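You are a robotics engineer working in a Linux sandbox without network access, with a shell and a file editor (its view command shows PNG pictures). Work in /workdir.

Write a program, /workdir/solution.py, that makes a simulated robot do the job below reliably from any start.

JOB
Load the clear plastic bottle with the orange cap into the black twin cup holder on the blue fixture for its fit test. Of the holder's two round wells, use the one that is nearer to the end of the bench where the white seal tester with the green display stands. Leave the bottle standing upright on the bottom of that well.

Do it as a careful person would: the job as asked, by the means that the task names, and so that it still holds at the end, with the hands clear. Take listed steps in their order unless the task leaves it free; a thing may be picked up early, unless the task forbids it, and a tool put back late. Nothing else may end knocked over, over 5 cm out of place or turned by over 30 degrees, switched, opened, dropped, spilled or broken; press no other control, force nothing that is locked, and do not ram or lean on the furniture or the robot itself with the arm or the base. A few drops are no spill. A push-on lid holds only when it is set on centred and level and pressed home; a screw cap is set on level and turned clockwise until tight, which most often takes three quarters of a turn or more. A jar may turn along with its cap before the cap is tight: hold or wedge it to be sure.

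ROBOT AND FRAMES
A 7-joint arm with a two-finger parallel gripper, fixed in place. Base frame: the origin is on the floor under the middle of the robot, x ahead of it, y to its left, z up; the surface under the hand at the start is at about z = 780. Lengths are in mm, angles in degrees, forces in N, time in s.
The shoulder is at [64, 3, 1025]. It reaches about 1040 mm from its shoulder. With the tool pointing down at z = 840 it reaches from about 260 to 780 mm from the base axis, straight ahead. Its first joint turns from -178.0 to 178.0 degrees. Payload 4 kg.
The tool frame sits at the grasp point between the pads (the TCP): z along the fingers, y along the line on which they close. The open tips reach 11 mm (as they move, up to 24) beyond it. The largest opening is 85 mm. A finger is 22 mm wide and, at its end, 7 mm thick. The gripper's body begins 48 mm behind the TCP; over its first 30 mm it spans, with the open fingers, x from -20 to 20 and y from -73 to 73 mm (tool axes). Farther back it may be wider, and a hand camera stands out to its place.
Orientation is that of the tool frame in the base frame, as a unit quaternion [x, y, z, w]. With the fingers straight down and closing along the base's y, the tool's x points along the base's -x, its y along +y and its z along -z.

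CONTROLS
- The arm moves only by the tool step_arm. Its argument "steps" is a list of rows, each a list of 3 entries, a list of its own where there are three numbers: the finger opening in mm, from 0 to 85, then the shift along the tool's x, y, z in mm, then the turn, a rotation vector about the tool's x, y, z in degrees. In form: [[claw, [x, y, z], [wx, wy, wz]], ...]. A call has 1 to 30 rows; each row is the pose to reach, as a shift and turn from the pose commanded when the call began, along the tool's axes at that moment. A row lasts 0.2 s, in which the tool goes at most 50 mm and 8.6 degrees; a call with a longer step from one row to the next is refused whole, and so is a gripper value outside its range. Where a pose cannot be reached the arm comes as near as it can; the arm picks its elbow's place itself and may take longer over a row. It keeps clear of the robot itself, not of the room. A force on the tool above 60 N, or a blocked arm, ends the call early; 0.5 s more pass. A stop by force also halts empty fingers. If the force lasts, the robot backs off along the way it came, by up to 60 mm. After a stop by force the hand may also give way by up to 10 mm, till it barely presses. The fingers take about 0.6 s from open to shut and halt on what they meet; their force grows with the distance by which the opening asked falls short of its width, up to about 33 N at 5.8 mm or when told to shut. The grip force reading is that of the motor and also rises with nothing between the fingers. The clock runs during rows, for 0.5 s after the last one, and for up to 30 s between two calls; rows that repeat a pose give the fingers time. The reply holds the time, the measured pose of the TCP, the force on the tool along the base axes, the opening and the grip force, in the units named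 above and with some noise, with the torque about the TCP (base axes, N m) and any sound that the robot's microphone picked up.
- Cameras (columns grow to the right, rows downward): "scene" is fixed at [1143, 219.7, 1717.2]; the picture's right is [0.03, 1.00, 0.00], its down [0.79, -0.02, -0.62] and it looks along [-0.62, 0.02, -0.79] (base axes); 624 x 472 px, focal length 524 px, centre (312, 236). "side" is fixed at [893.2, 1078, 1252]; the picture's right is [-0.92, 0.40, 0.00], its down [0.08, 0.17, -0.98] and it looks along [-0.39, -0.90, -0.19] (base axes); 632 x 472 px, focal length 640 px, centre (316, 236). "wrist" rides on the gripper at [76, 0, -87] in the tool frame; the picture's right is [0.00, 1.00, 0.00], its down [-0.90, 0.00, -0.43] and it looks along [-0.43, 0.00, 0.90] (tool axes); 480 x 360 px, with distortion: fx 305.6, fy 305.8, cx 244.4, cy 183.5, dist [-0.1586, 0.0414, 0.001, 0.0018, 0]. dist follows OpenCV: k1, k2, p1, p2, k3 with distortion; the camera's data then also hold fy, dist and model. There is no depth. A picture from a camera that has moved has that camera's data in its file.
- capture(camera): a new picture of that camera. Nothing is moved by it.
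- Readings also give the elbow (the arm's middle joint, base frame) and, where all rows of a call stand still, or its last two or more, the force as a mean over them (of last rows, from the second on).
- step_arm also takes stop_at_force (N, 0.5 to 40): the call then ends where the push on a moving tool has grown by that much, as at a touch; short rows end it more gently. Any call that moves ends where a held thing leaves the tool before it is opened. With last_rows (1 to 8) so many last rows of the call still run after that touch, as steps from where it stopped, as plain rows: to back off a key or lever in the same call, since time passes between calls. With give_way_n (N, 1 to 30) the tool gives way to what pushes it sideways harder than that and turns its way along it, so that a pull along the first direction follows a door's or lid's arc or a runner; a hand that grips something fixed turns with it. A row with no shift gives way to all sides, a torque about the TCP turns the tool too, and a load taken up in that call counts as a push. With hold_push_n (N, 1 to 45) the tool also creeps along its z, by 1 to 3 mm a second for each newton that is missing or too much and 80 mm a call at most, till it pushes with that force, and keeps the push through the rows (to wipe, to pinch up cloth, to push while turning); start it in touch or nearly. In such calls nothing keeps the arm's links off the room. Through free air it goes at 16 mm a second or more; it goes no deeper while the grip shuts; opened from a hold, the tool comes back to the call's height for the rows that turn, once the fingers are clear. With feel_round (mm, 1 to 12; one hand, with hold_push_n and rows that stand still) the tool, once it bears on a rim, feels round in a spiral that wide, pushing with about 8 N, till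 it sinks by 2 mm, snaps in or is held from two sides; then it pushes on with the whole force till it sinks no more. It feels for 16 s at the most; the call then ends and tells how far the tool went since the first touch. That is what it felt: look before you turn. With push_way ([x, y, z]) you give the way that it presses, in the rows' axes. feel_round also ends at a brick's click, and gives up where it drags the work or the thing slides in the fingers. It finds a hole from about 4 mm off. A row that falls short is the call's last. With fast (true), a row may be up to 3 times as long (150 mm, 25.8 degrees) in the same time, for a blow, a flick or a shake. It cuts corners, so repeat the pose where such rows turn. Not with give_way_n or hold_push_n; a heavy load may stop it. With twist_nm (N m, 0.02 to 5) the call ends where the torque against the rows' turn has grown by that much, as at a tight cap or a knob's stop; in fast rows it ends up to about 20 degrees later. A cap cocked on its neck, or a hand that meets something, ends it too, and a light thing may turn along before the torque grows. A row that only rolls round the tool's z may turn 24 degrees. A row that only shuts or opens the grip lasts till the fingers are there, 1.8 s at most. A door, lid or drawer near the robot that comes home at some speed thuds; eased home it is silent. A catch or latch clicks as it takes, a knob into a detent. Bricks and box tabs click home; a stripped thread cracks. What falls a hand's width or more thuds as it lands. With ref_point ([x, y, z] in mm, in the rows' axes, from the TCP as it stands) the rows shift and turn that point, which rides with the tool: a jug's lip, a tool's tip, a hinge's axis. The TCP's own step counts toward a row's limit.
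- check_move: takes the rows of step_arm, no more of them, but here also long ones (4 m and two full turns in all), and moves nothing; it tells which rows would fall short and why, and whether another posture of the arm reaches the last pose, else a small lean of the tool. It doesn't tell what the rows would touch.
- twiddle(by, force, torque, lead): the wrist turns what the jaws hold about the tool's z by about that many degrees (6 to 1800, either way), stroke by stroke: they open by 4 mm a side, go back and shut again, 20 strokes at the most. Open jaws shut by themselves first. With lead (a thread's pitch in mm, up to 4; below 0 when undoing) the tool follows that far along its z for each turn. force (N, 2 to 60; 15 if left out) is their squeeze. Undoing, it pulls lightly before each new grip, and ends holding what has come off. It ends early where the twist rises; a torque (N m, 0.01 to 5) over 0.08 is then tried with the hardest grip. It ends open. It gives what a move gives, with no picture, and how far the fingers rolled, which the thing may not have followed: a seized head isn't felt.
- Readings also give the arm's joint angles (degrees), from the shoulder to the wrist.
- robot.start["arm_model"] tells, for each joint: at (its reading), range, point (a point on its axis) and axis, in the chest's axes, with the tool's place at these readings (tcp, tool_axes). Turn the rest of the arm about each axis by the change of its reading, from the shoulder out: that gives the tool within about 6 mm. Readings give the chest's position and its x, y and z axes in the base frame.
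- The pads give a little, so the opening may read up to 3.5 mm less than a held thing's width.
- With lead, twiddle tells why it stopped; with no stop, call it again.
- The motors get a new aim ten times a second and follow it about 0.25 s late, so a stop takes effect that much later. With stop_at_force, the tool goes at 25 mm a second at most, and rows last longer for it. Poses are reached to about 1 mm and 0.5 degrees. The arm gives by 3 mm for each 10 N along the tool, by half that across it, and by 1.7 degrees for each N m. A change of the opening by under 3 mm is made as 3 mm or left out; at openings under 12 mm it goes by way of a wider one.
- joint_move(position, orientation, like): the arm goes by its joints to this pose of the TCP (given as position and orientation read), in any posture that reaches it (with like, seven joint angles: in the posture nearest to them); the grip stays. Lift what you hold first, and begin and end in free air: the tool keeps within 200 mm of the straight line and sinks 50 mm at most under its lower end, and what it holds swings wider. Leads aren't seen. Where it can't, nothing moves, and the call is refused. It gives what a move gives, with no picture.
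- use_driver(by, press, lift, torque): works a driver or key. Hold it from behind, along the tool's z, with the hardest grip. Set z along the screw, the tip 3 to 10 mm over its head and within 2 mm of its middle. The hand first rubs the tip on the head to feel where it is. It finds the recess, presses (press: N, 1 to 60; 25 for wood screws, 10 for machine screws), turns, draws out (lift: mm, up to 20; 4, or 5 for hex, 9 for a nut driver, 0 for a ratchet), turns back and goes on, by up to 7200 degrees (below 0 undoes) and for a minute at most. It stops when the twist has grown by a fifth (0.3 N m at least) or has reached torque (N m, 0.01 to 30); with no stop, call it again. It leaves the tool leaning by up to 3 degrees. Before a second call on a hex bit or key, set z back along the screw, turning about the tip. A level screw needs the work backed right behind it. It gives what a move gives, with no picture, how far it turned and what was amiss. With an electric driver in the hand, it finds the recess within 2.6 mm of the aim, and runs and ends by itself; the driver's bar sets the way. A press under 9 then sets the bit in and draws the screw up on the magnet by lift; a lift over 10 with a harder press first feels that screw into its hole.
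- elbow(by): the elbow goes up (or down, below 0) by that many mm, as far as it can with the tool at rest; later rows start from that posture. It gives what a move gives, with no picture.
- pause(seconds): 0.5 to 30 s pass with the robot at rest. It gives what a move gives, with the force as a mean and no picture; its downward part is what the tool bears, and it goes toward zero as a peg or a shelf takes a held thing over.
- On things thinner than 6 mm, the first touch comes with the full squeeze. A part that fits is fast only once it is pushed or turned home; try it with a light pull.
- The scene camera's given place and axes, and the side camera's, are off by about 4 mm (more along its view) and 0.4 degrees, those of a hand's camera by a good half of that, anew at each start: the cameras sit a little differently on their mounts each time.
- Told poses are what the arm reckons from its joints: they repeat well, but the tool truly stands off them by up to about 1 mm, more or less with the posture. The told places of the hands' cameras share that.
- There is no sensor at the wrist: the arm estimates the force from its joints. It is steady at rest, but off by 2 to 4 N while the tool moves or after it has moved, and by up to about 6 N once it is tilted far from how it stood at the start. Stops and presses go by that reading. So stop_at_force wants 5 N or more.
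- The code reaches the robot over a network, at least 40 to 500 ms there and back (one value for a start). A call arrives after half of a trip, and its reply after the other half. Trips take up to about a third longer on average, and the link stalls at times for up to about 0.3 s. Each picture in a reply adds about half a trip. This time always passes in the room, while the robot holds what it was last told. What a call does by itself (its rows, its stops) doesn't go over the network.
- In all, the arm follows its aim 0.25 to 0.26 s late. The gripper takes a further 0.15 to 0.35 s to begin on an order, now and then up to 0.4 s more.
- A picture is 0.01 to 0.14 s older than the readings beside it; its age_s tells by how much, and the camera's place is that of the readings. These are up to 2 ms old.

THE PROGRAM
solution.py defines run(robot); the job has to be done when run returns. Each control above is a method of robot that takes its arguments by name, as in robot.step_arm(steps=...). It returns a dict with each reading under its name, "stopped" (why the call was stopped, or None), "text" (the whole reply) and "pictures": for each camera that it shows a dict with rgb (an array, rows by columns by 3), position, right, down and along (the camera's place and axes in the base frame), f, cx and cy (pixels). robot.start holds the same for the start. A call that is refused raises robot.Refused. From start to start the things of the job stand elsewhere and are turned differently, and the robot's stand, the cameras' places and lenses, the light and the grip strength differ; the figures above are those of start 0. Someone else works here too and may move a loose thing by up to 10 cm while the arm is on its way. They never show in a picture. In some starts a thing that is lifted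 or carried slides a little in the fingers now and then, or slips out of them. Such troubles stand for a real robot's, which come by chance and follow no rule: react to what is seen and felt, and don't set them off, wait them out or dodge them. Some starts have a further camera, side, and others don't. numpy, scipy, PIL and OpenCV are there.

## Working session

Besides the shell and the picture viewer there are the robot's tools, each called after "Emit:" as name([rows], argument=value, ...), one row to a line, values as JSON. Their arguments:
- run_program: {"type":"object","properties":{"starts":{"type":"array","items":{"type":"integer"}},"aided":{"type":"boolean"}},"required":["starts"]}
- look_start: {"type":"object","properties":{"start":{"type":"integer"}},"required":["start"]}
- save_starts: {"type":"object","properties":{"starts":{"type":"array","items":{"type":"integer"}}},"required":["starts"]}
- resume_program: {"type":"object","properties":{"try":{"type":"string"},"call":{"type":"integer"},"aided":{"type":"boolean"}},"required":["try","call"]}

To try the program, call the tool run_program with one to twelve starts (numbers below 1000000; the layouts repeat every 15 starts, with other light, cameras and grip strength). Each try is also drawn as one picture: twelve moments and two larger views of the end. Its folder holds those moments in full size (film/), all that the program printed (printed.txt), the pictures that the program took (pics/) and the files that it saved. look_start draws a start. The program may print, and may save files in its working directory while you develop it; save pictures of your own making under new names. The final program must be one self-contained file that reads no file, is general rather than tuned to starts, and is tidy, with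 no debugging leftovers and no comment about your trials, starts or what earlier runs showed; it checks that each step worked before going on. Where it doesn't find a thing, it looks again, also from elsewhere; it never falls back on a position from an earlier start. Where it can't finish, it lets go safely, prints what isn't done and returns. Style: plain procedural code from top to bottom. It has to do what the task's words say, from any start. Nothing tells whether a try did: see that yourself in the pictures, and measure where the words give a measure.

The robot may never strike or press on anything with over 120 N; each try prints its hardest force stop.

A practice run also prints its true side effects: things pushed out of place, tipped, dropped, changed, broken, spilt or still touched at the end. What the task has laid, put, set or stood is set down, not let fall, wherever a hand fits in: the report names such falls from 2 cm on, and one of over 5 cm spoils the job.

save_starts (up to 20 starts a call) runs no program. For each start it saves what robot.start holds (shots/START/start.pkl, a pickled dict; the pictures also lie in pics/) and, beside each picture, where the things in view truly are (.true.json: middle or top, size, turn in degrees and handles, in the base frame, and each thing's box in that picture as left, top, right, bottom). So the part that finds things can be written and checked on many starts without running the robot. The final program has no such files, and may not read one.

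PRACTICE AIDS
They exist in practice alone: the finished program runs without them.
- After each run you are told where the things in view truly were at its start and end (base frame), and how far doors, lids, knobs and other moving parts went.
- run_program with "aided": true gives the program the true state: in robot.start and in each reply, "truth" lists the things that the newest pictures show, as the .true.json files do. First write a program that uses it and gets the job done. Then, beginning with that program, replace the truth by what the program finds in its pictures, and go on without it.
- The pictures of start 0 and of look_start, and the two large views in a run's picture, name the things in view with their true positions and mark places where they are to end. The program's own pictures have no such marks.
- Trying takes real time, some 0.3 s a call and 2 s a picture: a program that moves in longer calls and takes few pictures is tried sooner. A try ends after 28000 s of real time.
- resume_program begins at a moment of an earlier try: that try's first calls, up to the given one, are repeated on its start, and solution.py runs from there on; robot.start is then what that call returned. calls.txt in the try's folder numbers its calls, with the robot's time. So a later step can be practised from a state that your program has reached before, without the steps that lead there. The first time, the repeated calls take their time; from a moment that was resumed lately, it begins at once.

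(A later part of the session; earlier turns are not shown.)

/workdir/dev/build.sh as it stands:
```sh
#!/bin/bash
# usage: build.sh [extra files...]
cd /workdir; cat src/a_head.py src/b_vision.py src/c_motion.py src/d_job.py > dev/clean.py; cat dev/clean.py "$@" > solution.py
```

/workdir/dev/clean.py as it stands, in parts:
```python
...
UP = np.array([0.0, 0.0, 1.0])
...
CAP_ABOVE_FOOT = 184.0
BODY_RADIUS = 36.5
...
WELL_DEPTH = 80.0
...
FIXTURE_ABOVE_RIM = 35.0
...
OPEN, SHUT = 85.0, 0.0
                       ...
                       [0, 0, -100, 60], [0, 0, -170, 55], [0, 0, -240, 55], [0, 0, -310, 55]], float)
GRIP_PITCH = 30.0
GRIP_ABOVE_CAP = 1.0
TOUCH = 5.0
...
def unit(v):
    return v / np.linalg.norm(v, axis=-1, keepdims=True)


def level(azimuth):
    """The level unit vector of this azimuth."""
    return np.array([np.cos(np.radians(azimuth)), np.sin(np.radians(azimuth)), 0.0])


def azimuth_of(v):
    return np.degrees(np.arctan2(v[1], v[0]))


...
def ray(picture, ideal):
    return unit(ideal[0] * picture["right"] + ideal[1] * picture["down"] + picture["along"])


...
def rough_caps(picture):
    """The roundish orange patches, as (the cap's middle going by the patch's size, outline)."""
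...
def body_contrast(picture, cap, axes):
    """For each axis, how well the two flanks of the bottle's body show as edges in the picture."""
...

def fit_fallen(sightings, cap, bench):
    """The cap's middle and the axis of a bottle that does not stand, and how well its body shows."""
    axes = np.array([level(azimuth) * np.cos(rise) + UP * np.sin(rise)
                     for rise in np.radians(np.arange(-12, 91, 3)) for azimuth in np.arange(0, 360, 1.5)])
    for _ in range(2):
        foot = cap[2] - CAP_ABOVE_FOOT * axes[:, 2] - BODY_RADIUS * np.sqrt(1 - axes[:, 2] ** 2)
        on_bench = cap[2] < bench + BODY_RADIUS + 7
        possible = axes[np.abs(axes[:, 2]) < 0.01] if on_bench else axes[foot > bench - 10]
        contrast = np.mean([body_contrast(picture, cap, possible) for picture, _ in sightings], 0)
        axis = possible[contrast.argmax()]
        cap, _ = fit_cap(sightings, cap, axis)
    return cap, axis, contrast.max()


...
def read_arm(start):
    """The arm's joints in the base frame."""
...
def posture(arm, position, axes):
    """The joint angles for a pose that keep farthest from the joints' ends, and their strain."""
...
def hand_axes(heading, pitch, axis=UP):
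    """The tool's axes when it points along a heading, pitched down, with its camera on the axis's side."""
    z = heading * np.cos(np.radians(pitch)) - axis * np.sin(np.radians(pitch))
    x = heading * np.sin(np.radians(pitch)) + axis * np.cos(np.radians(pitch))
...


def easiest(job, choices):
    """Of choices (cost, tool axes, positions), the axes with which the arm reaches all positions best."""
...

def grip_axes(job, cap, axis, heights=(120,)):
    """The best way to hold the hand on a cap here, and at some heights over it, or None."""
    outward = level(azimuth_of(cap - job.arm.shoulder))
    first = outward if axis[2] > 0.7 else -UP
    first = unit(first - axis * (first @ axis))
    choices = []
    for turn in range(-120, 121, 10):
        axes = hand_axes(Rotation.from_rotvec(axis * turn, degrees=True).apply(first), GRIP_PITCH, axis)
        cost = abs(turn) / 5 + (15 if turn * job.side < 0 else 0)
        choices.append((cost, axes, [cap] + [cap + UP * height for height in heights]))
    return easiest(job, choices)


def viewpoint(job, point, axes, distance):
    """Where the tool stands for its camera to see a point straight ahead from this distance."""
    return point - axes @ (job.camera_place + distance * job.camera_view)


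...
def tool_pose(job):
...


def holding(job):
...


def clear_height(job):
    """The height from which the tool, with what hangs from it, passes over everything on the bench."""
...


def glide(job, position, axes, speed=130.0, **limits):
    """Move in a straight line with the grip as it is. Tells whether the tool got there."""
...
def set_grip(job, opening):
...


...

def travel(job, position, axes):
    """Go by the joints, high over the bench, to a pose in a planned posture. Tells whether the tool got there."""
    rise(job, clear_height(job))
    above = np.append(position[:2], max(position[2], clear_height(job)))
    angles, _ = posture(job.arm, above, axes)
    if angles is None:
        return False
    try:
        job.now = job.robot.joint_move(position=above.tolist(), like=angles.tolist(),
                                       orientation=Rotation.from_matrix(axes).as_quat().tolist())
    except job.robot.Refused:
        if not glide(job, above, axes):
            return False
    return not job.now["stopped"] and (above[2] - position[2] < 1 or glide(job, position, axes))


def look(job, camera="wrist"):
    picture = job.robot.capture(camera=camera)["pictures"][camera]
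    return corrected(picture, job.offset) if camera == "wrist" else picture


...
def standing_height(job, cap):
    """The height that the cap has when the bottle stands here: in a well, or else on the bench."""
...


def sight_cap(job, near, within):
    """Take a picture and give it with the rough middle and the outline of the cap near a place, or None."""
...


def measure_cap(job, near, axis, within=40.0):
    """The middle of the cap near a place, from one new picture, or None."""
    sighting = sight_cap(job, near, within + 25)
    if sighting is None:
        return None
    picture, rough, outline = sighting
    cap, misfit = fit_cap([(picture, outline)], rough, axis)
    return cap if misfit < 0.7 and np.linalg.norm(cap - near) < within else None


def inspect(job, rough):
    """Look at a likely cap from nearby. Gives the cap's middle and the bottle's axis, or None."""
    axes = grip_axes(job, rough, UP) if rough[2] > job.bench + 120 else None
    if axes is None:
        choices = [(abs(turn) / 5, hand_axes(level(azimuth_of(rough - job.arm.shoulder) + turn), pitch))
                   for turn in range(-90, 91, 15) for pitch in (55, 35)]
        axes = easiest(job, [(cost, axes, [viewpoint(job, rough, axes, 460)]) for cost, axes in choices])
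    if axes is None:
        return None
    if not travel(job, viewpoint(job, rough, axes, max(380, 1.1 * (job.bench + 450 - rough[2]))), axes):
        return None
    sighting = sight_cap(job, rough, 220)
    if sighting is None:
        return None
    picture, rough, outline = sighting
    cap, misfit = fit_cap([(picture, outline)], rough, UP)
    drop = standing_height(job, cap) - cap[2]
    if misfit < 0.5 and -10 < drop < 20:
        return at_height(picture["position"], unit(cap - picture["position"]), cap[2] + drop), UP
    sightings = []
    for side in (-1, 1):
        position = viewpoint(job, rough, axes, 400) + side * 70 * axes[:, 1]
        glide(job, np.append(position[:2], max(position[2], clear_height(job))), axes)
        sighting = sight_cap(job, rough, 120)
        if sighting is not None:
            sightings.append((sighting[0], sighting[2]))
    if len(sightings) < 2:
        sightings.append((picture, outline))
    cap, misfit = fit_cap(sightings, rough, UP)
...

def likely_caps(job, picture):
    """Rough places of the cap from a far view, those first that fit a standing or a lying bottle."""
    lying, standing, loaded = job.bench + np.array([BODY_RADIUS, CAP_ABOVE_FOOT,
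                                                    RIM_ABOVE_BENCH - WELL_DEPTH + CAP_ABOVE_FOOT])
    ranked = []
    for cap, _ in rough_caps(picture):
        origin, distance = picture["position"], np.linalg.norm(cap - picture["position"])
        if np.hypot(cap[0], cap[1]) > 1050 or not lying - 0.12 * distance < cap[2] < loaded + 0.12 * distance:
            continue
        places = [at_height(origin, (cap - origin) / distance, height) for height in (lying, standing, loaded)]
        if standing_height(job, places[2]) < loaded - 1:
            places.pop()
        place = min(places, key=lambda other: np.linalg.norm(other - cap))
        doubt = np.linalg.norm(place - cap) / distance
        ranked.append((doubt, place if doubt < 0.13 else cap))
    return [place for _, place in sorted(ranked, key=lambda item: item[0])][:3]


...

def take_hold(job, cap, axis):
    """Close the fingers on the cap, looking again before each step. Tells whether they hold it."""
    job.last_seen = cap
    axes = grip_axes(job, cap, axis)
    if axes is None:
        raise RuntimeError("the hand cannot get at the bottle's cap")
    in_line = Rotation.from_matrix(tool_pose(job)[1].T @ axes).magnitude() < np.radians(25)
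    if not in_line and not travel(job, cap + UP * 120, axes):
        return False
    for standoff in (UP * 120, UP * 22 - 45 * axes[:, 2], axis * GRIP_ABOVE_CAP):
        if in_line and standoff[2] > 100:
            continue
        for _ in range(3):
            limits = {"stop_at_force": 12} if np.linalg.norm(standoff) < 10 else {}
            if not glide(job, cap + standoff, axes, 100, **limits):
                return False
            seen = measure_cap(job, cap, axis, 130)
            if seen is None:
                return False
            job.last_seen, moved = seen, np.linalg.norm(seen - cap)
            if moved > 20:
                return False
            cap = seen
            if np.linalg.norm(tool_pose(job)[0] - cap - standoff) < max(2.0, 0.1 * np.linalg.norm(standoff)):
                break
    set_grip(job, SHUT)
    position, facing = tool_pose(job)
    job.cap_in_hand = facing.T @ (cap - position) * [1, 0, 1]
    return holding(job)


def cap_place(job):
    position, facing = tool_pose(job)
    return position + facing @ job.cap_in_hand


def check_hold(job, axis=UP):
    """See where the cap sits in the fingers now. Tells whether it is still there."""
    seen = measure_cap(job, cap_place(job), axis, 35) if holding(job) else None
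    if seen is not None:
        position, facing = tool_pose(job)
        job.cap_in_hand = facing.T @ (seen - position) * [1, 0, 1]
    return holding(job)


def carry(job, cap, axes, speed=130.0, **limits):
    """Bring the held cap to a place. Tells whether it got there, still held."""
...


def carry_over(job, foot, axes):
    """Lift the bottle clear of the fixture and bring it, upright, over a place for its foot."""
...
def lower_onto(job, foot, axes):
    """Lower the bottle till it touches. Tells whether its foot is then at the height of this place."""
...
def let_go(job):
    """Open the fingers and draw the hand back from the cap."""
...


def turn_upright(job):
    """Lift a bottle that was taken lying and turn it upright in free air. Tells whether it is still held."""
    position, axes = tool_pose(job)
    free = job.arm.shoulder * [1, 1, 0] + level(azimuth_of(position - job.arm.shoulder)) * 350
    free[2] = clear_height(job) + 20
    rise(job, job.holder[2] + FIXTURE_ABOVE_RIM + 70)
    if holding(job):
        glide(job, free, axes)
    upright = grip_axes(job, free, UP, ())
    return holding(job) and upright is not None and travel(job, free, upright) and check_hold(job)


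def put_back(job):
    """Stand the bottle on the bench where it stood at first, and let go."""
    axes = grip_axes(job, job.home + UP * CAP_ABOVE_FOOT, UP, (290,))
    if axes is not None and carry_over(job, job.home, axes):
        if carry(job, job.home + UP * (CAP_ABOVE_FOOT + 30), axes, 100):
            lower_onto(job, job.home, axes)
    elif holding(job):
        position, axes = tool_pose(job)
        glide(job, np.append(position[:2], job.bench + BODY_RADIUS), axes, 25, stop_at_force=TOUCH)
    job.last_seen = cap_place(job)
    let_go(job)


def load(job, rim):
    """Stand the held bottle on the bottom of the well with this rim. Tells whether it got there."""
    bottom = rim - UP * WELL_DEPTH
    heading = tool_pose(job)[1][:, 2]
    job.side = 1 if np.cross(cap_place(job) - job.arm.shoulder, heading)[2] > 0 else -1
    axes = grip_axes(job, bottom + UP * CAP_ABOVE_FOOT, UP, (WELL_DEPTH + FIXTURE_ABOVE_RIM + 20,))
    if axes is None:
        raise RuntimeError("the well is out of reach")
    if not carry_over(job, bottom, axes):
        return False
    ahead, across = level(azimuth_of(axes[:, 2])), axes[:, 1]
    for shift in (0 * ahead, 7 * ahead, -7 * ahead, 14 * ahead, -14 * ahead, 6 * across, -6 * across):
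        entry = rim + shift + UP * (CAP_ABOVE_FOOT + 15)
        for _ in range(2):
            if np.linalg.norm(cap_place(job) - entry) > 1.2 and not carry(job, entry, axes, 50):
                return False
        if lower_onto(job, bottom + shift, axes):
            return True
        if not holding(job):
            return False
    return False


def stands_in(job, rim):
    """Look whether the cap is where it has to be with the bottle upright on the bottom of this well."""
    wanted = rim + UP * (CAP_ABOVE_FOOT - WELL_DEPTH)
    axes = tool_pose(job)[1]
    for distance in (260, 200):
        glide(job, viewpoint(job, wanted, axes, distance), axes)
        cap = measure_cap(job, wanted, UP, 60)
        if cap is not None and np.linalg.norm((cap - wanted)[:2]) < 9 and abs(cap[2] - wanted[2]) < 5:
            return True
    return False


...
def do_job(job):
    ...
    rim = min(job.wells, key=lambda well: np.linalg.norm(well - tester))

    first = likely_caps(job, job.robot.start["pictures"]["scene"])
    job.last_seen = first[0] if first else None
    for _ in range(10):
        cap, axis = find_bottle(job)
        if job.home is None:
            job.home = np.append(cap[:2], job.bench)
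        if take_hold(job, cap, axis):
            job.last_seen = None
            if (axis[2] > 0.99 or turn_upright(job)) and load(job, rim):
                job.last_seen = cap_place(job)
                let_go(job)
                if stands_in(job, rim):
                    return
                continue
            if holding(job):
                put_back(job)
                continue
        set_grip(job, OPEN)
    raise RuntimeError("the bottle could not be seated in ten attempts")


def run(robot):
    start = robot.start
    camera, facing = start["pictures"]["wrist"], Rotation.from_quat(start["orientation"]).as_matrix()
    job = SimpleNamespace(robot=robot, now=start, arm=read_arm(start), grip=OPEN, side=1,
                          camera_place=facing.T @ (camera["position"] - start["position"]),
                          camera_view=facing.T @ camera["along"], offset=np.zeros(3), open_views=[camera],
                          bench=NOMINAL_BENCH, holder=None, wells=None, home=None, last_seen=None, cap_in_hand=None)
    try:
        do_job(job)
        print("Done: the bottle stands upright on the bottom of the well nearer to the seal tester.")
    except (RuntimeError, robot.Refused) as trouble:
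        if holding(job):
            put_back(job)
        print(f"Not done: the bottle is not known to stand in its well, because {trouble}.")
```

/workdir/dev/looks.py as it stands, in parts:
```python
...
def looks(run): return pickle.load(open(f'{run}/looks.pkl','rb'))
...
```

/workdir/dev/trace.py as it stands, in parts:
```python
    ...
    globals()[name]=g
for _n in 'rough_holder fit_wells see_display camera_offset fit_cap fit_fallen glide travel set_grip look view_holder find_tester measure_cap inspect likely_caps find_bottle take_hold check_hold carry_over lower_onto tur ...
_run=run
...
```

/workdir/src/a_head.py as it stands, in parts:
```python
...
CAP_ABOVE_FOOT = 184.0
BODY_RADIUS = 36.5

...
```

View /tmp/looks.png

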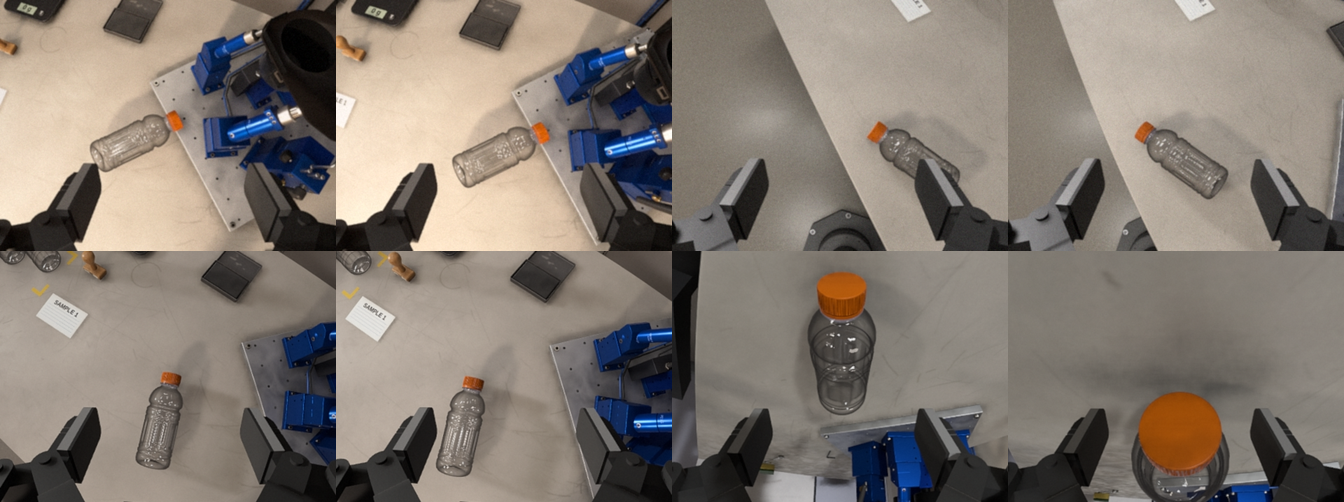

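```bash
cd /workdir && python3 - <<'E'
p='src/b_vision.py'; s=open(p).read()
old=s[s.index('def fit_fallen'):]
new='''def triangulate(sightings):
    """The point nearest to the rays through the outlines' middles, and by how much it misses them."""
    origins = np.array([picture["position"] for picture, _ in sightings])
    rays = [ray(picture, (outline.max(0) + outline.min(0)) / 2) for picture, outline in sightings]
    across = np.array([np.eye(3) - np.outer(direction, direction) for direction in rays])
    point = np.linalg.solve(across.sum(0), np.einsum("nij,nj->i", across, origins))
    return point, np.linalg.norm(np.einsum("nij,nj->ni", across, point - origins), axis=1).max()


def fallen_axis(pictures, cap, bench):
    """The axis of a bottle that does not stand, and how well its body shows along it."""
    axes = np.array([level(azimuth) * np.cos(rise) + UP * np.sin(rise)
                     for rise in np.radians(np.arange(-12, 90, 3)) for azimuth in np.arange(0, 360, 1.5)])
    if cap[2] < bench + BODY_RADIUS + 15:
        axes = axes[np.abs(axes[:, 2]) < 0.01]
    else:
        axes = axes[cap[2] - CAP_ABOVE_FOOT * axes[:, 2] - BODY_RADIUS * np.sqrt(1 - axes[:, 2] ** 2) > bench - 10]
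    contrast = np.mean([body_contrast(picture, cap, axes) for picture in pictures], 0)
    return axes[contrast.argmax()], contrast.max()
'''
s=s.replace(old,new); open(p,'w').write(s)

p='src/c_motion.py'; s=open(p).read()
old=s[s.index('def grip_axes'):s.index('def viewpoint')]
new='''def grip_axes(job, cap, axis, pitches, lift=120.0):
    """The best way to hold the hand on a cap here, and lifted over it, or None."""
    outward = level(azimuth_of(cap - job.arm.shoulder))
    first = outward if axis[2] > 0.7 else -UP
    first = unit(first - axis * (first @ axis))
    choices = []
    for rank, pitch in enumerate(pitches):
        for turn in range(-120, 121, 10):
            axes = hand_axes(Rotation.from_rotvec(axis * turn, degrees=True).apply(first), pitch, axis)
            cost = 8 * rank + abs(turn) / 5 + (15 if turn * job.side < 0 else 0)
            choices.append((cost, axes, [cap, cap + UP * lift]))
    return easiest(job, choices)


'''
s=s.replace(old,new)
old=s[s.index('def travel'):s.index('def look(')]
new='''def travel(job, position, axes, **limits):
    """Go by the joints, high over the bench, and then down to a pose. Tells whether the tool got there."""
    rise(job, clear_height(job))
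    for height in np.unique(np.linspace(position[2], max(position[2], clear_height(job)), 5))[::-1]:
        above = np.append(position[:2], height)
        angles, _ = posture(job.arm, above, axes)
        if angles is not None:
            break
    else:
        return False
    try:
        job.now = job.robot.joint_move(position=above.tolist(), like=angles.tolist(),
                                       orientation=Rotation.from_matrix(axes).as_quat().tolist())
    except job.robot.Refused:
        if not glide(job, above, axes):
            return False
    return not job.now["stopped"] and (height - position[2] < 1 or glide(job, position, axes, **limits))


'''
s=s.replace(old,new); open(p,'w').write(s)

p='src/a_head.py'; s=open(p).read()
s=s.replace("GRIP_PITCH = 30.0\n","STANDING_PITCHES, FALLEN_PITCHES = (30,), (0, 15, 30)\n")
open(p,'w').write(s)

p='src/d_job.py'; s=open(p).read()
s=s.replace("axes = grip_axes(job, rough, UP) if","axes = grip_axes(job, rough, UP, STANDING_PITCHES) if")
old=s[s.index('    sightings = []\n'):s.index('def likely_caps')]
new='''    sightings = [(picture, outline)]
    for side in (-1, 1):
        position = viewpoint(job, rough, axes, 400) + side * 80 * axes[:, 1]
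        glide(job, np.append(position[:2], max(position[2], clear_height(job))), axes)
        sighting = sight_cap(job, rough, 120)
        if sighting is not None:
            sightings.append((sighting[0], sighting[2]))
    if len(sightings) < 2:
        return None
    cap, miss = triangulate(sightings)
    if miss > 6 or cap[2] < job.bench + 15:
        return None
    if abs(standing_height(job, cap) - cap[2]) < 10:
        return cap, UP
    axis, contrast = fallen_axis([picture for picture, _ in sightings], cap, job.bench)
    return (cap, axis) if contrast > 0.5 else None


'''
s=s.replace(old,new)
old=s[s.index('def take_hold'):s.index('def cap_place')]
new='''def take_hold(job, cap, axis):
    """Close the fingers on the cap, looking again before each step. Tells whether they hold it."""
    job.last_seen, standing = cap, axis is UP
    axes = grip_axes(job, cap, axis, STANDING_PITCHES if standing else FALLEN_PITCHES)
    if axes is None:
        raise RuntimeError("the hand cannot get at the bottle's cap")
    job.pitch = -np.degrees(np.arcsin(axis @ axes[:, 2]))
    gently = {"stop_at_force": 12}
    standoffs = [UP * 22 - 45 * axes[:, 2], axis * GRIP_ABOVE_CAP]
    if not standing or Rotation.from_matrix(tool_pose(job)[1].T @ axes).magnitude() > np.radians(25):
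        standoffs.insert(0, UP * 120)
        if not travel(job, cap + standoffs[0], axes, **gently):
            return False
    for standoff in standoffs:
        limits = {} if standing and standoff is not standoffs[-1] else gently
        for _ in range(3):
            seen = measure_cap(job, cap, axis) if glide(job, cap + standoff, axes, 100, **limits) else None
            if seen is None:
                return False
            cap = job.last_seen = seen
            if np.linalg.norm(tool_pose(job)[0] - cap - standoff) < max(2.0, 0.15 * np.linalg.norm(standoff)):
                break
    set_grip(job, SHUT)
    position, facing = tool_pose(job)
    job.cap_in_hand = facing.T @ (cap - position) * [1, 0, 1]
    return holding(job)


'''
s=s.replace(old,new)
s=s.replace('''def measure_cap(job, near, axis, within=40.0):''','''def measure_cap(job, near, axis=UP, within=30.0):''')
s=s.replace('''def check_hold(job, axis=UP):''','''def check_hold(job):''').replace("measure_cap(job, cap_place(job), axis, 35)","measure_cap(job, cap_place(job))")
old=s[s.index('def turn_upright'):s.index('def load(')]
new='''def turn_upright(job):
    """Lift a bottle that was taken lying and turn it upright in free air."""
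    free = job.arm.shoulder * [1, 1, 0] + level(azimuth_of(job.home - job.arm.shoulder)) * 380
    over_fixture = job.holder[2] + FIXTURE_ABOVE_RIM + 2 * BODY_RADIUS
    rise(job, over_fixture)
    if holding(job):
        glide(job, free + UP * over_fixture, tool_pose(job)[1])
    upright = grip_axes(job, job.home + UP * CAP_ABOVE_FOOT, UP, [job.pitch], 290)
    if upright is not None:
        for axes in (hand_axes(level(azimuth_of(upright[:, 2])), 70), upright):
            if holding(job):
                travel(job, free + UP * clear_height(job), axes)


def put_back(job):
    """Stand the held bottle on the bench where it stood at first, or else lower it where it is, and let go."""
    axes = grip_axes(job, job.home + UP * CAP_ABOVE_FOOT, UP, [job.pitch], 290)
    if axes is not None and carry_over(job, job.home, axes):
        if carry(job, job.home + UP * (CAP_ABOVE_FOOT + 40), axes, 100):
            lower_onto(job, job.home, axes)
    elif holding(job):
        position, axes = tool_pose(job)
        glide(job, np.append(position[:2], job.bench + BODY_RADIUS), axes, 25, stop_at_force=TOUCH)
    job.last_seen = cap_place(job) if holding(job) else None
    let_go(job)


'''
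s=s.replace(old,new)
s=s.replace("UP, (WELL_DEPTH + FIXTURE_ABOVE_RIM + 20,))","UP, STANDING_PITCHES, WELL_DEPTH + FIXTURE_ABOVE_RIM + 30)")
s=s.replace("measure_cap(job, wanted, UP, 60)","measure_cap(job, wanted)")
old=s[s.index('        if take_hold(job, cap, axis):'):s.index('    raise RuntimeError("the bottle could not be seated')]
new='''        if take_hold(job, cap, axis):
            job.last_seen = None
            if axis is not UP:
                turn_upright(job)
            elif load(job, rim):
                job.last_seen = cap_place(job)
                let_go(job)
                if stands_in(job, rim):
                    return
        if holding(job):
            put_back(job)
        elif job.grip != OPEN:
            set_grip(job, OPEN)
'''
s=s.replace(old,new)
s=s.replace("last_seen=None, cap_in_hand=None)","last_seen=None,\n                          pitch=None, cap_in_hand=None)")
open(p,'w').write(s)

p='dev/trace.py'; s=open(p).read()
s=s.replace("fit_cap fit_fallen","triangulate fallen_axis")
s=s.replace('''def run(robot):
    try: _run(robot)''','''class _Rob:
    def __init__(s,r): s._r=r
    def __getattr__(s,n): return getattr(s._r,n)
    def joint_move(s,**k):
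        try: return s._r.joint_move(**k)
        except s._r.Refused as e:
            _TXT.write(f'REFUSED like {np.round(k["like"]).tolist()} {e}\\n'); raise
def run(robot):
    try: _run(_Rob(robot))''')
open(p,'w').write(s)
E
dev/build.sh dev/trace.py dev/drop.py
cat > dev/test_fallen.py <<'E'
import sys,pickle,time; sys.path.insert(0,'dev')
from clean import *
from looks import looks
for s,sets in ((0,[(10,11,12),(13,14,15),(16,17,18)]),(2,[(10,11,12),(13,14,15),(16,17,18)]),(8,[(10,11,12)]),(1,[(10,11,12)])):
    L=looks(f'runs/010_start{s}')
    for idx in sets:
        tr=L[idx[0]][3]; c=np.array(tr['bottle cap']['centre']); ax=unit(c-np.array(tr['plastic bottle']['centre']))
        S=[]
        for i in idx:
            f=[it for it in rough_caps(L[i][1]) if np.linalg.norm(it[0]-c)<120]
            if f: S.append((L[i][1],f[0][1]))
        p,m=triangulate(S); a,con=fallen_axis([x[0] for x in S],p,780)
        print(s,len(S),(p-c).round(1),round(m,1),round(np.degrees(np.arccos(a@ax)),1),round(con,2))
st=pickle.load(open('shots/0/start.pkl','rb'))
job=SimpleNamespace(arm=read_arm(st),bench=780.,holder=np.array([826,13,1016.]),side=1)
for h in [(456,544),(372,236),(329,333),(444,99),(395,123),(329,198),(372,142),(294,350),(421,157),(363,424),(250,224),(439,344),(250,100),(300,60)]:
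    out=[]
    for pitch in (0,15,30):
        t=time.time(); a=grip_axes(job,np.array([*h,964.]),UP,[pitch],290)
        out.append(None if a is None else (round(azimuth_of(a[:,2])),round(posture(job.arm,np.array([*h,964.]),a)[1]),round(time.time()-t,1)))
    print(h,out)
E
python3 dev/test_fallen.py
```

```text
0 3 [-1.9  0.7  8.2] 0.8 2.1 1.36
0 3 [-2.   0.6  7.6] 0.5 2.1 1.36
0 3 [-1.5  0.8  7.3] 0.6 2.1 1.38
2 3 [-0.2 -3.1  6.2] 0.5 1.6 1.47
2 3 [-0.3 -3.7  8.3] 0.7 1.6 1.41
2 3 [-0.5 -3.3  8.2] 0.3 1.6 1.38
8 3 [-0.8  1.2  0.6] 0.3 1.3 1.79
1 3 [ 0.7 -0.   8.7] 0.5 1.3 1.56
(456, 544) [(104, 0, 0.2), (84, 1, 0.1), (74, 0, 0.0)]
(372, 236) [(77, 25, 0.4), (97, 10, 0.3), (97, 0, 0.4)]
(329, 333) [(91, 26, 0.6), (111, 6, 0.5), (111, 0, 0.1)]
(444, 99) [(54, 25, 0.7), (74, 10, 0.3), (74, 0, 0.2)]
(395, 123) [(70, 27, 0.6), (80, 16, 0.5), (80, 3, 0.2)]
(329, 198) [(86, 27, 0.4), (106, 11, 0.5), (96, 7, 0.3)]
(372, 142) [(74, 27, 0.6), (94, 10, 0.5), (84, 5, 0.3)]
(294, 350) [(96, 26, 0.5), (116, 7, 0.3), (116, 0, 0.1)]
(421, 157) [(64, 25, 0.3), (84, 10, 0.5), (84, 0, 0.3)]
(363, 424) [(114, 6, 0.3), (114, 0, 0.2), (94, 0, 0.1)]
(250, 224) [(130, 12, 0.5), (140, 8, 0.3), (120, 6, 0.1)]
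(439, 344) [(102, 7, 0.2), (102, 0, 0.2), (82, 0, 0.1)]
(250, 100) [(108, 12, 0.4), (108, 14, 0.5), (118, 8, 0.5)]
(300, 60) [(94, 12, 0.6), (94, 12, 0.5), (94, 7, 0.3)]
```

```bash
cd /workdir && sed -i 's/if cap\[2\] < bench + BODY_RADIUS + 15:/if cap[2] < bench + BODY_RADIUS + 20:/' src/b_vision.py && sed -i 's/if abs(standing_height(job, cap) - cap\[2\]) < 10:/if abs(standing_height(job, cap) - cap[2]) < 15:/; s/job.last_seen, standing = cap, axis is UP/job.last_seen, standing = cap, axis[2] > UPRIGHT/; s/if axis is not UP:/if axis[2] <= UPRIGHT:/' src/d_job.py && sed -i 's/^BODY_RADIUS = 36.5/BODY_RADIUS = 36.5\nUPRIGHT = np.cos(np.radians(8))/' src/a_head.py && dev/build.sh dev/trace.py dev/drop.py
cat > dev/tr.sh <<'E'
#!/bin/bash
sed -n '/^DROP/,$p' $1/trace.txt | grep -v "fit_cap\|grip_axes" | sed 's/ w[0-9.]* F\[[^]]*\]//; s/plastic bottle/b/; s/bottle cap/c/; s/\.0\b//g' | cut -c1-${3:-190} | head -${2:-40}
E
chmod +x dev/tr.sh
```

```text
(no output)
```

Emit:
run_program(starts=[0,2,8,5], aided=true)

```text
start 0: the program ran to its end; ended at 97 s after 44 calls; force stops 0; side effects: none; picture: runs/011_start0/film.png
truly, at the start (base frame, mm): plastic bottle middle [456.0, 544.0, 875.0], turned -162.0 degrees; front cup well top [820.0, 112.0, 936.0], turned -129.0 degrees; clamp lever middle [624.0, 55.0, 954.0], turned to 0.0 degrees (shut 0.0, open 75.0); front hold-down finger middle [696.0, 30.0, 1019.0], turned to 0.0 degrees (shut 0.0, open 80.0); black star knob middle [669.0, 73.0, 960.0], turned to 0.0 degrees (shut 0.0, open 270.0); brass thumb screw middle [636.0, 47.0, 921.0], turned to 0.0 degrees (shut 0.0, open 360.0); front probe tip middle [725.0, 96.0, 1004.0], slid to 3.2 (shut 0.0, open 4.0)
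truly, at the end (base frame, mm): plastic bottle middle [819.0, 112.0, 1032.0], turned 169.0 degrees; front cup well top [820.0, 112.0, 936.0], turned -129.0 degrees; bottle cap middle [819.0, 111.0, 1121.0], turned 169.0 degrees; front hold-down finger middle [696.0, 30.0, 1019.0], turned to 0.0 degrees (shut 0.0, open 80.0); front probe tip middle [725.0, 96.0, 1004.0], slid to 3.4 (shut 0.0, open 4.0); twin cup holder middle [815.0, 57.0, 969.0], turned -129.0 degrees; left probe tip middle [814.0, 179.0, 1008.0], slid to 2.9 (shut 0.0, open 4.0); black star knob middle [669.0, 73.0, 960.0], turned to 0.0 degrees (shut 0.0, open 270.0); rear hold-down finger middle [900.0, 12.0, 1020.0], turned to -0.0 degrees (shut 0.0, open 80.0); clamp lever middle [624.0, 55.0, 954.0], turned to 0.0 degrees (shut 0.0, open 75.0); rear steel lock screw middle [905.0, -44.0, 964.0], turned to 0.0 degrees (shut 0.0, open 180.0)
truly, parts that move: clamp lever turns from 0 (shut) to 75 (open) degrees: 0 at the start, 0 to 0 on the way, 0 at the end; front hold-down finger turns from 0 (shut) to 80 (open) degrees: 0 at the start, 0 to 0 on the way, 0 at the end; black star knob turns from 0 (shut) to 270 (open) degrees: 0 at the start, 0 to 0 on the way, 0 at the end; brass thumb screw turns from 0 (shut) to 360 (open) degrees: 0 at the start, 0 to 0 on the way, 0 at the end; front probe tip slides from 0 (shut) to 4 (open) mm: 3.2 at the start, 3.2 to 3.4 on the way, 3.4 at the end; left probe tip slides from 0 (shut) to 4 (open) mm: 3 at the start, 2.9 to 3 on the way, 2.9 at the end; rear hold-down finger turns from 0 (shut) to 80 (open) degrees: -0 at the start, -0 to -0 on the way, -0 at the end; rear steel lock screw turns from 0 (shut) to 180 (open) degrees: 0 at the start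, 0 to 0 on the way, 0 at the end
HARNESS dropped at share 0.19 tilt [-17.   9.]
Done: the bottle stands upright on the bottom of the well nearer to the seal tester.

start 2: the program ran to its end; ended at 74 s after 45 calls; force stops 0; side effects: bottle tipped; bottle was dropped, not set down; picture: runs/011_start2/film.png
truly, at the start (base frame, mm): plastic bottle middle [329.0, 333.0, 875.0], turned 24.0 degrees; front cup well top [820.0, 112.0, 936.0], turned -129.0 degrees; clamp lever middle [624.0, 55.0, 954.0], turned to 0.0 degrees (shut 0.0, open 75.0); front hold-down finger middle [696.0, 30.0, 1019.0], turned to 0.0 degrees (shut 0.0, open 80.0); brass thumb screw middle [636.0, 47.0, 921.0], turned to 0.0 degrees (shut 0.0, open 360.0); black star knob middle [669.0, 73.0, 960.0], turned to 0.0 degrees (shut 0.0, open 270.0)
truly, at the end (base frame, mm): plastic bottle middle [-112.0, 549.0, 36.0], turned 71.0 degrees; front cup well top [820.0, 112.0, 936.0], turned -129.0 degrees; front hold-down finger middle [696.0, 30.0, 1019.0], turned to 0.0 degrees (shut 0.0, open 80.0); clamp lever middle [624.0, 55.0, 954.0], turned to 0.0 degrees (shut 0.0, open 75.0); black star knob middle [669.0, 73.0, 960.0], turned to 0.0 degrees (shut 0.0, open 270.0); front probe tip middle [725.0, 96.0, 1004.0], slid to 3.2 (shut 0.0, open 4.0)
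truly, parts that move: clamp lever turns from 0 (shut) to 75 (open) degrees: 0 at the start, 0 to 0 on the way, 0 at the end; front hold-down finger turns from 0 (shut) to 80 (open) degrees: 0 at the start, 0 to 0 on the way, 0 at the end; brass thumb screw turns from 0 (shut) to 360 (open) degrees: 0 at the start, 0 to 0 on the way, 0 at the end; black star knob turns from 0 (shut) to 270 (open) degrees: 0 at the start, 0 to 0 on the way, 0 at the end; front probe tip slides from 0 (shut) to 4 (open) mm: 3.2 at the start, 3.2 to 3.2 on the way, 3.2 at the end; left probe tip slides from 0 (shut) to 4 (open) mm: 3 at the start, 3 to 3 on the way, 3 at the end; rear hold-down finger turns from 0 (shut) to 80 (open) degrees: -0 at the start, -0 to -0 on the way, -0 at the end; rear steel lock screw turns from 0 (shut) to 180 (open) degrees: 0 at the start, 0 to 0 on the way, 0 at the end
HARNESS dropped at share 0.25 tilt [ -4. -10.]
Not done: the bottle is not known to stand in its well, because the bottle was not found within reach.

start 8: the program ran to its end; ended at 83 s after 42 calls; force stops 0; side effects: none; picture: runs/011_start8/film.png
truly, at the start (base frame, mm): plastic bottle middle [294.0, 350.0, 875.0], turned 77.0 degrees; front cup well top [820.0, 62.0, 936.0], turned -129.0 degrees; clamp lever middle [624.0, 5.0, 954.0], turned to 0.0 degrees (shut 0.0, open 75.0); front hold-down finger middle [696.0, -20.0, 1019.0], turned to 0.0 degrees (shut 0.0, open 80.0); brass thumb screw middle [636.0, -3.0, 921.0], turned to 0.0 degrees (shut 0.0, open 360.0); black star knob middle [669.0, 23.0, 960.0], turned to 0.0 degrees (shut 0.0, open 270.0); front probe tip middle [725.0, 46.0, 1004.0], slid to 3.2 (shut 0.0, open 4.0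); bottle cap middle [294.0, 350.0, 965.0], turned 77.0 degrees
truly, at the end (base frame, mm): plastic bottle middle [820.0, 62.0, 1032.0], turned 19.0 degrees; front cup well top [820.0, 62.0, 936.0], turned -129.0 degrees; bottle cap middle [820.0, 62.0, 1121.0], turned 19.0 degrees; front hold-down finger middle [696.0, -20.0, 1019.0], turned to 0.0 degrees (shut 0.0, open 80.0); front probe tip middle [725.0, 46.0, 1004.0], slid to 3.4 (shut 0.0, open 4.0); twin cup holder middle [815.0, 7.0, 969.0], turned -129.0 degrees; left probe tip middle [814.0, 129.0, 1008.0], slid to 2.9 (shut 0.0, open 4.0); black star knob middle [669.0, 23.0, 960.0], turned to 0.0 degrees (shut 0.0, open 270.0); rear hold-down finger middle [900.0, -38.0, 1020.0], turned to -0.0 degrees (shut 0.0, open 80.0); clamp lever middle [624.0, 5.0, 954.0], turned to 0.0 degrees (shut 0.0, open 75.0); rear steel lock screw middle [905.0, -94.0, 964.0], turned to 0.0 degrees (shut 0.0, open 180.0)
truly, parts that move: clamp lever turns from 0 (shut) to 75 (open) degrees: 0 at the start, 0 to 0 on the way, 0 at the end; front hold-down finger turns from 0 (shut) to 80 (open) degrees: 0 at the start, 0 to 0 on the way, 0 at the end; brass thumb screw turns from 0 (shut) to 360 (open) degrees: 0 at the start, 0 to 0 on the way, 0 at the end; black star knob turns from 0 (shut) to 270 (open) degrees: 0 at the start, 0 to 0 on the way, 0 at the end; front probe tip slides from 0 (shut) to 4 (open) mm: 3.2 at the start, 3.2 to 3.4 on the way, 3.4 at the end; left probe tip slides from 0 (shut) to 4 (open) mm: 3 at the start, 2.9 to 3 on the way, 2.9 at the end; rear hold-down finger turns from 0 (shut) to 80 (open) degrees: -0 at the start, -0 to -0 on the way, -0 at the end; rear steel lock screw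 turns from 0 (shut) to 180 (open) degrees: 0 at the start, 0 to 0 on the way, 0 at the end
HARNESS dropped at share 0.3 tilt [-6. -2.]
Done: the bottle stands upright on the bottom of the well nearer to the seal tester.

start 5: the program ran to its end; ended at 158 s after 73 calls; force stops 0; side effects: none; picture: runs/011_start5/film.png
truly, at the start (base frame, mm): plastic bottle middle [329.0, 198.0, 875.0], turned -162.0 degrees; clamp lever middle [624.0, 5.0, 954.0], turned to 0.0 degrees (shut 0.0, open 75.0); front hold-down finger middle [696.0, -20.0, 1019.0], turned to 0.0 degrees (shut 0.0, open 80.0); black star knob middle [669.0, 23.0, 960.0], turned to 0.0 degrees (shut 0.0, open 270.0); hex key middle [602.0, -210.0, 782.0], turned -70.0 degrees; spanner middle [505.0, -420.0, 784.0], turned -96.0 degrees
truly, at the end (base frame, mm): plastic bottle middle [820.0, 61.0, 1032.0], turned -169.0 degrees; front cup well top [820.0, 62.0, 936.0], turned -129.0 degrees; bottle cap middle [820.0, 61.0, 1121.0], turned -169.0 degrees; front hold-down finger middle [696.0, -20.0, 1019.0], turned to 0.0 degrees (shut 0.0, open 80.0); front probe tip middle [725.0, 46.0, 1004.0], slid to 3.4 (shut 0.0, open 4.0); twin cup holder middle [815.0, 7.0, 969.0], turned -129.0 degrees; left probe tip middle [814.0, 129.0, 1008.0], slid to 2.9 (shut 0.0, open 4.0); black star knob middle [669.0, 23.0, 960.0], turned to 0.0 degrees (shut 0.0, open 270.0); rear hold-down finger middle [900.0, -38.0, 1020.0], turned to -0.0 degrees (shut 0.0, open 80.0); clamp lever middle [624.0, 5.0, 954.0], turned to 0.0 degrees (shut 0.0, open 75.0); rear steel lock screw middle [905.0, -94.0, 964.0], turned to 0.0 degrees (shut 0.0, open 180.0)
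truly, parts that move: clamp lever turns from 0 (shut) to 75 (open) degrees: 0 at the start, 0 to 0 on the way, 0 at the end; front hold-down finger turns from 0 (shut) to 80 (open) degrees: 0 at the start, 0 to 0 on the way, 0 at the end; black star knob turns from 0 (shut) to 270 (open) degrees: 0 at the start, 0 to 0 on the way, 0 at the end; front probe tip slides from 0 (shut) to 4 (open) mm: 3.2 at the start, 3.2 to 3.4 on the way, 3.4 at the end; left probe tip slides from 0 (shut) to 4 (open) mm: 3 at the start, 2.9 to 3 on the way, 2.9 at the end; rear hold-down finger turns from 0 (shut) to 80 (open) degrees: -0 at the start, -0 to -0 on the way, -0 at the end; rear steel lock screw turns from 0 (shut) to 180 (open) degrees: 0 at the start, 0 to 0 on the way, 0 at the end; front finger sleeve slides from 0 (shut) to 1 (open) mm: 0.1 at the start, 0.1 to 0.1 on the way, 0.1 at the end
HARNESS dropped at share 0.2 tilt [  4. -11.]
Done: the bottle stands upright on the bottom of the well nearer to the seal tester.
```

```bash
cd /workdir && dev/tr.sh runs/011_start5 58 170; grep -h "^find_bottle" runs/011_start[08]/trace.txt
```

```text
DROP 0.19738549089009702 [  3.87137983 -10.53738225]
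load([819.4, 61.4, 1015.8]) -> False
set_grip(85.00) -> None @49 [482.7, 154.3, 1165.1] q[127, -66, 72, 83, 14, 77, 72]  
 look wrist #8 [('b', [583, 225, 816]), ('c', [661, 270, 818])]
 look scene #9 [('b', [583, 225, 816]), ('c', [661, 270, 818])]
 likely_caps(pic) -> ([664, 272.5, 816.3])
  travel([584.1, 235.9, 1150.4],[0.52, 0.24, -0.82]) -> True @55 [583.7, 235.9, 1150.6] q[26, 12, 3, 84, -1, 49, 1]  
  look wrist #10 [('b', [583, 225, 816]), ('c', [661, 270, 818])]
  glide([555.9, 311.8, 1135.8],[0.52, 0.24, -0.82]) -> True @57.1 [556.2, 312, 1135.7] q[37, 14, 2, 85, 7, 47, -14]  
  look wrist #11 [('b', [583, 225, 816]), ('c', [661, 270, 818])]
  glide([621.7, 165.9, 1135.8],[0.52, 0.24, -0.82]) -> True @59.7 [620.8, 164.7, 1136.6] q[15, 13, 2, 85, -9, 48, 16]  
  look wrist #12 [('b', [583, 225, 816]), ('c', [661, 270, 818])]
  triangulate() -> ([658.6, 270.6, 820.8],0.19)
  fallen_axis() -> ([0.85, 0.52, 0],1.55)
 inspect([664, 272.5, 816.3]) -> ([658.6, 270.6, 820.8],[0.85, 0.52, 0])
find_bottle() -> ([658.6, 270.6, 820.8],[0.85, 0.52, 0])
  glide([658.6, 270.6, 940.8],[0.18, -0.29, -0.94]) -> True @68.8 [658.5, 270.1, 940.3] q[34, 54, 0, 43, 20, 84, -4]  
 travel([658.6, 270.6, 940.8],[0.18, -0.29, -0.94]) -> True @68.8 [658.5, 270.1, 940.3] q[34, 54, 0, 43, 20, 84, -4]  
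 glide([658.6, 270.6, 940.8],[0.18, -0.29, -0.94],100) -> True @69.9 [658.5, 270.1, 940.7] q[34, 54, 0, 43, 20, 84, -4]  
  look wrist #13 [('b', [583, 225, 816]), ('c', [661, 270, 818])]
 measure_cap([658.6, 270.6, 820.8],[0.85, 0.52, 0]) -> [660.3, 273.7, 826.8]
 glide([652.2, 286.8, 891.1],[0.18, -0.29, -0.94],100) -> True @73 [652.4, 287.8, 891.2] q[35, 56, 1, 48, 20, 78, -8]  
  look wrist #14 [('b', [583, 225, 816]), ('c', [661, 270, 818])]
 measure_cap([660.3, 273.7, 826.8],[0.85, 0.52, 0]) -> [660, 272.3, 823]
 glide([660.8, 272.9, 823],[0.18, -0.29, -0.94],100) -> True @76.8 [660.8, 272.1, 823.3] q[34, 60, 1, 53, 20, 69, -10]  
  look wrist #15 [('b', [583, 225, 816]), ('c', [661, 270, 818])]
 measure_cap([660, 272.3, 823],[0.85, 0.52, 0]) -> [659.6, 270.6, 819.1]
 glide([660.5, 271.1, 819.1],[0.18, -0.29, -0.94],100) -> True @78.2 [661.2, 271.3, 819.3] q[34, 60, 1, 53, 20, 68, -10]  
  look wrist #16 [('b', [583, 225, 816]), ('c', [661, 270, 818])]
 measure_cap([659.6, 270.6, 819.1],[0.85, 0.52, 0]) -> [659.9, 270.4, 819]
 set_grip(0.00) -> None @81 [661, 271.6, 819.2] q[34, 60, 1, 52, 20, 69, -10]  
take_hold([658.6, 270.6, 820.8],[0.85, 0.52, 0]) -> True
 glide([661, 271.6, 1123.8],[0.18, -0.29, -0.94]) -> False @83.8 [660, 271.8, 1069.7] q[33, 62, 2, 2, 20, 115, 8]  
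 glide([366.1, 225.1, 1123.8],[0.18, -0.29, -0.94]) -> True @87.1 [365.8, 224.5, 1123.1] q[48, 12, -4, 82, 19, 93, -21]  
  glide([365.8, 224.5, 1264.8],[0.18, -0.29, -0.94]) -> True @89.6 [365.1, 225.1, 1264.9] q[64, 16, 21, 51, 16, 118, -5]  
 travel([366.1, 225.1, 1264.8],[0.02, 0.34, -0.94]) -> True @94 [366.4, 225.6, 1264.9] q[22, 4, 0, 65, -18, 101, 60]  
 travel([366.1, 225.1, 1264.8],[0.06, 1, 0]) -> True @98.6 [366.3, 225.2, 1264.9] q[-12, 5, 5, 120, -83, 101, 126]  
turn_upright() -> None
  glide([328.7, 197.3, 1266.3],[0.06, 1, 0],130.00) -> True @100.2 [328.5, 197.5, 1266.3] q[-16, 1, 8, 123, -78, 107, 126]  
    look wrist #17 [('b', [327, 201, 1176]), ('c', [328, 200, 1265])]
   measure_cap([328.5, 197.9, 1264.8]) -> [328.1, 198.6, 1264.2]
  check_hold() -> True inhand [-2.1, -0, 1]
 carry_over([328.8, 197.7, 779.8],[0.06, 1, 0]) -> True
 glide([328.7, 196.6, 1005.9],[0.06, 1, 0],100) -> True @104.3 [329.2, 196.2, 1006.2] q[-48, 52, -32, 138, -67, 65, 175]  
  glide([328.7, 196.6, 972.9],[0.06, 1, 0],25) -> True @106.5 [328.4, 196.6, 972.6] q[-54, 64, -41, 138, -63, 52, 175]  
  glide([328.7, 196.6, 957.9],[0.06, 1, 0],8) -> False @108.8 [327.6, 196.7, 966.6] q[-57, 67, -44, 138, -62, 47, 174] stopped in row 8: the force on the tool changed by 
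    look wrist #18 [('b', [326, 200, 876]), ('c', [328, 199, 966])]
   measure_cap([327.7, 197.7, 964.5]) -> [327.6, 197.1, 964.5]
  check_hold() -> True inhand [-2.1, -0, 0.4]
 lower_onto([328.8, 197.7, 779.8],[0.06, 1, 0]) -> True
 set_grip(85.00) -> None @110.7 [328.6, 196.9, 966.6] q[-57, 67, -44, 138, -62, 47, 174]  
 glide([324, 127.1, 996.6],[0.07, 1, 0],70) -> True @112.7 [323.9, 126.4, 996.3] q[-72, 62, -50, 132, -44, 56, 153]  
put_back() -> None
   glide([323.9, 126.4, 1135.8],[0.07, 1, 0]) -> True @114.9 [323.4, 126.5, 1136.2] q[-82, 40, -65, 129, -53, 72, 136]  
  travel([378.3, 26.1, 1168.5],[-0.24, 0.83, -0.5]) -> True @124.2 [378.2, 25.6, 1168.1] q[108, -64, 70, 87, 4, 93, 70]  
  look wrist #19 [('b', [326, 201, 875]), ('c', [326, 201, 965])]
 inspect([327.6, 197.1, 964.5]) -> ([325.5, 201.1, 963.8],[0, 0, 1])
find_bottle() -> ([325.5, 201.1, 963.8],[0, 0, 1])
find_bottle() -> ([455.2, 543.0, 964.4],[0.0, 0.0, 1.0])
find_bottle() -> ([522.9, 394.0, 964.4],[0.0, 0.0, 1.0])
find_bottle() -> ([290.6, 348.8, 962.9],[0.0, 0.0, 1.0])
find_bottle() -> ([470.9, 249.5, 962.9],[0.0, 0.0, 1.0])
```

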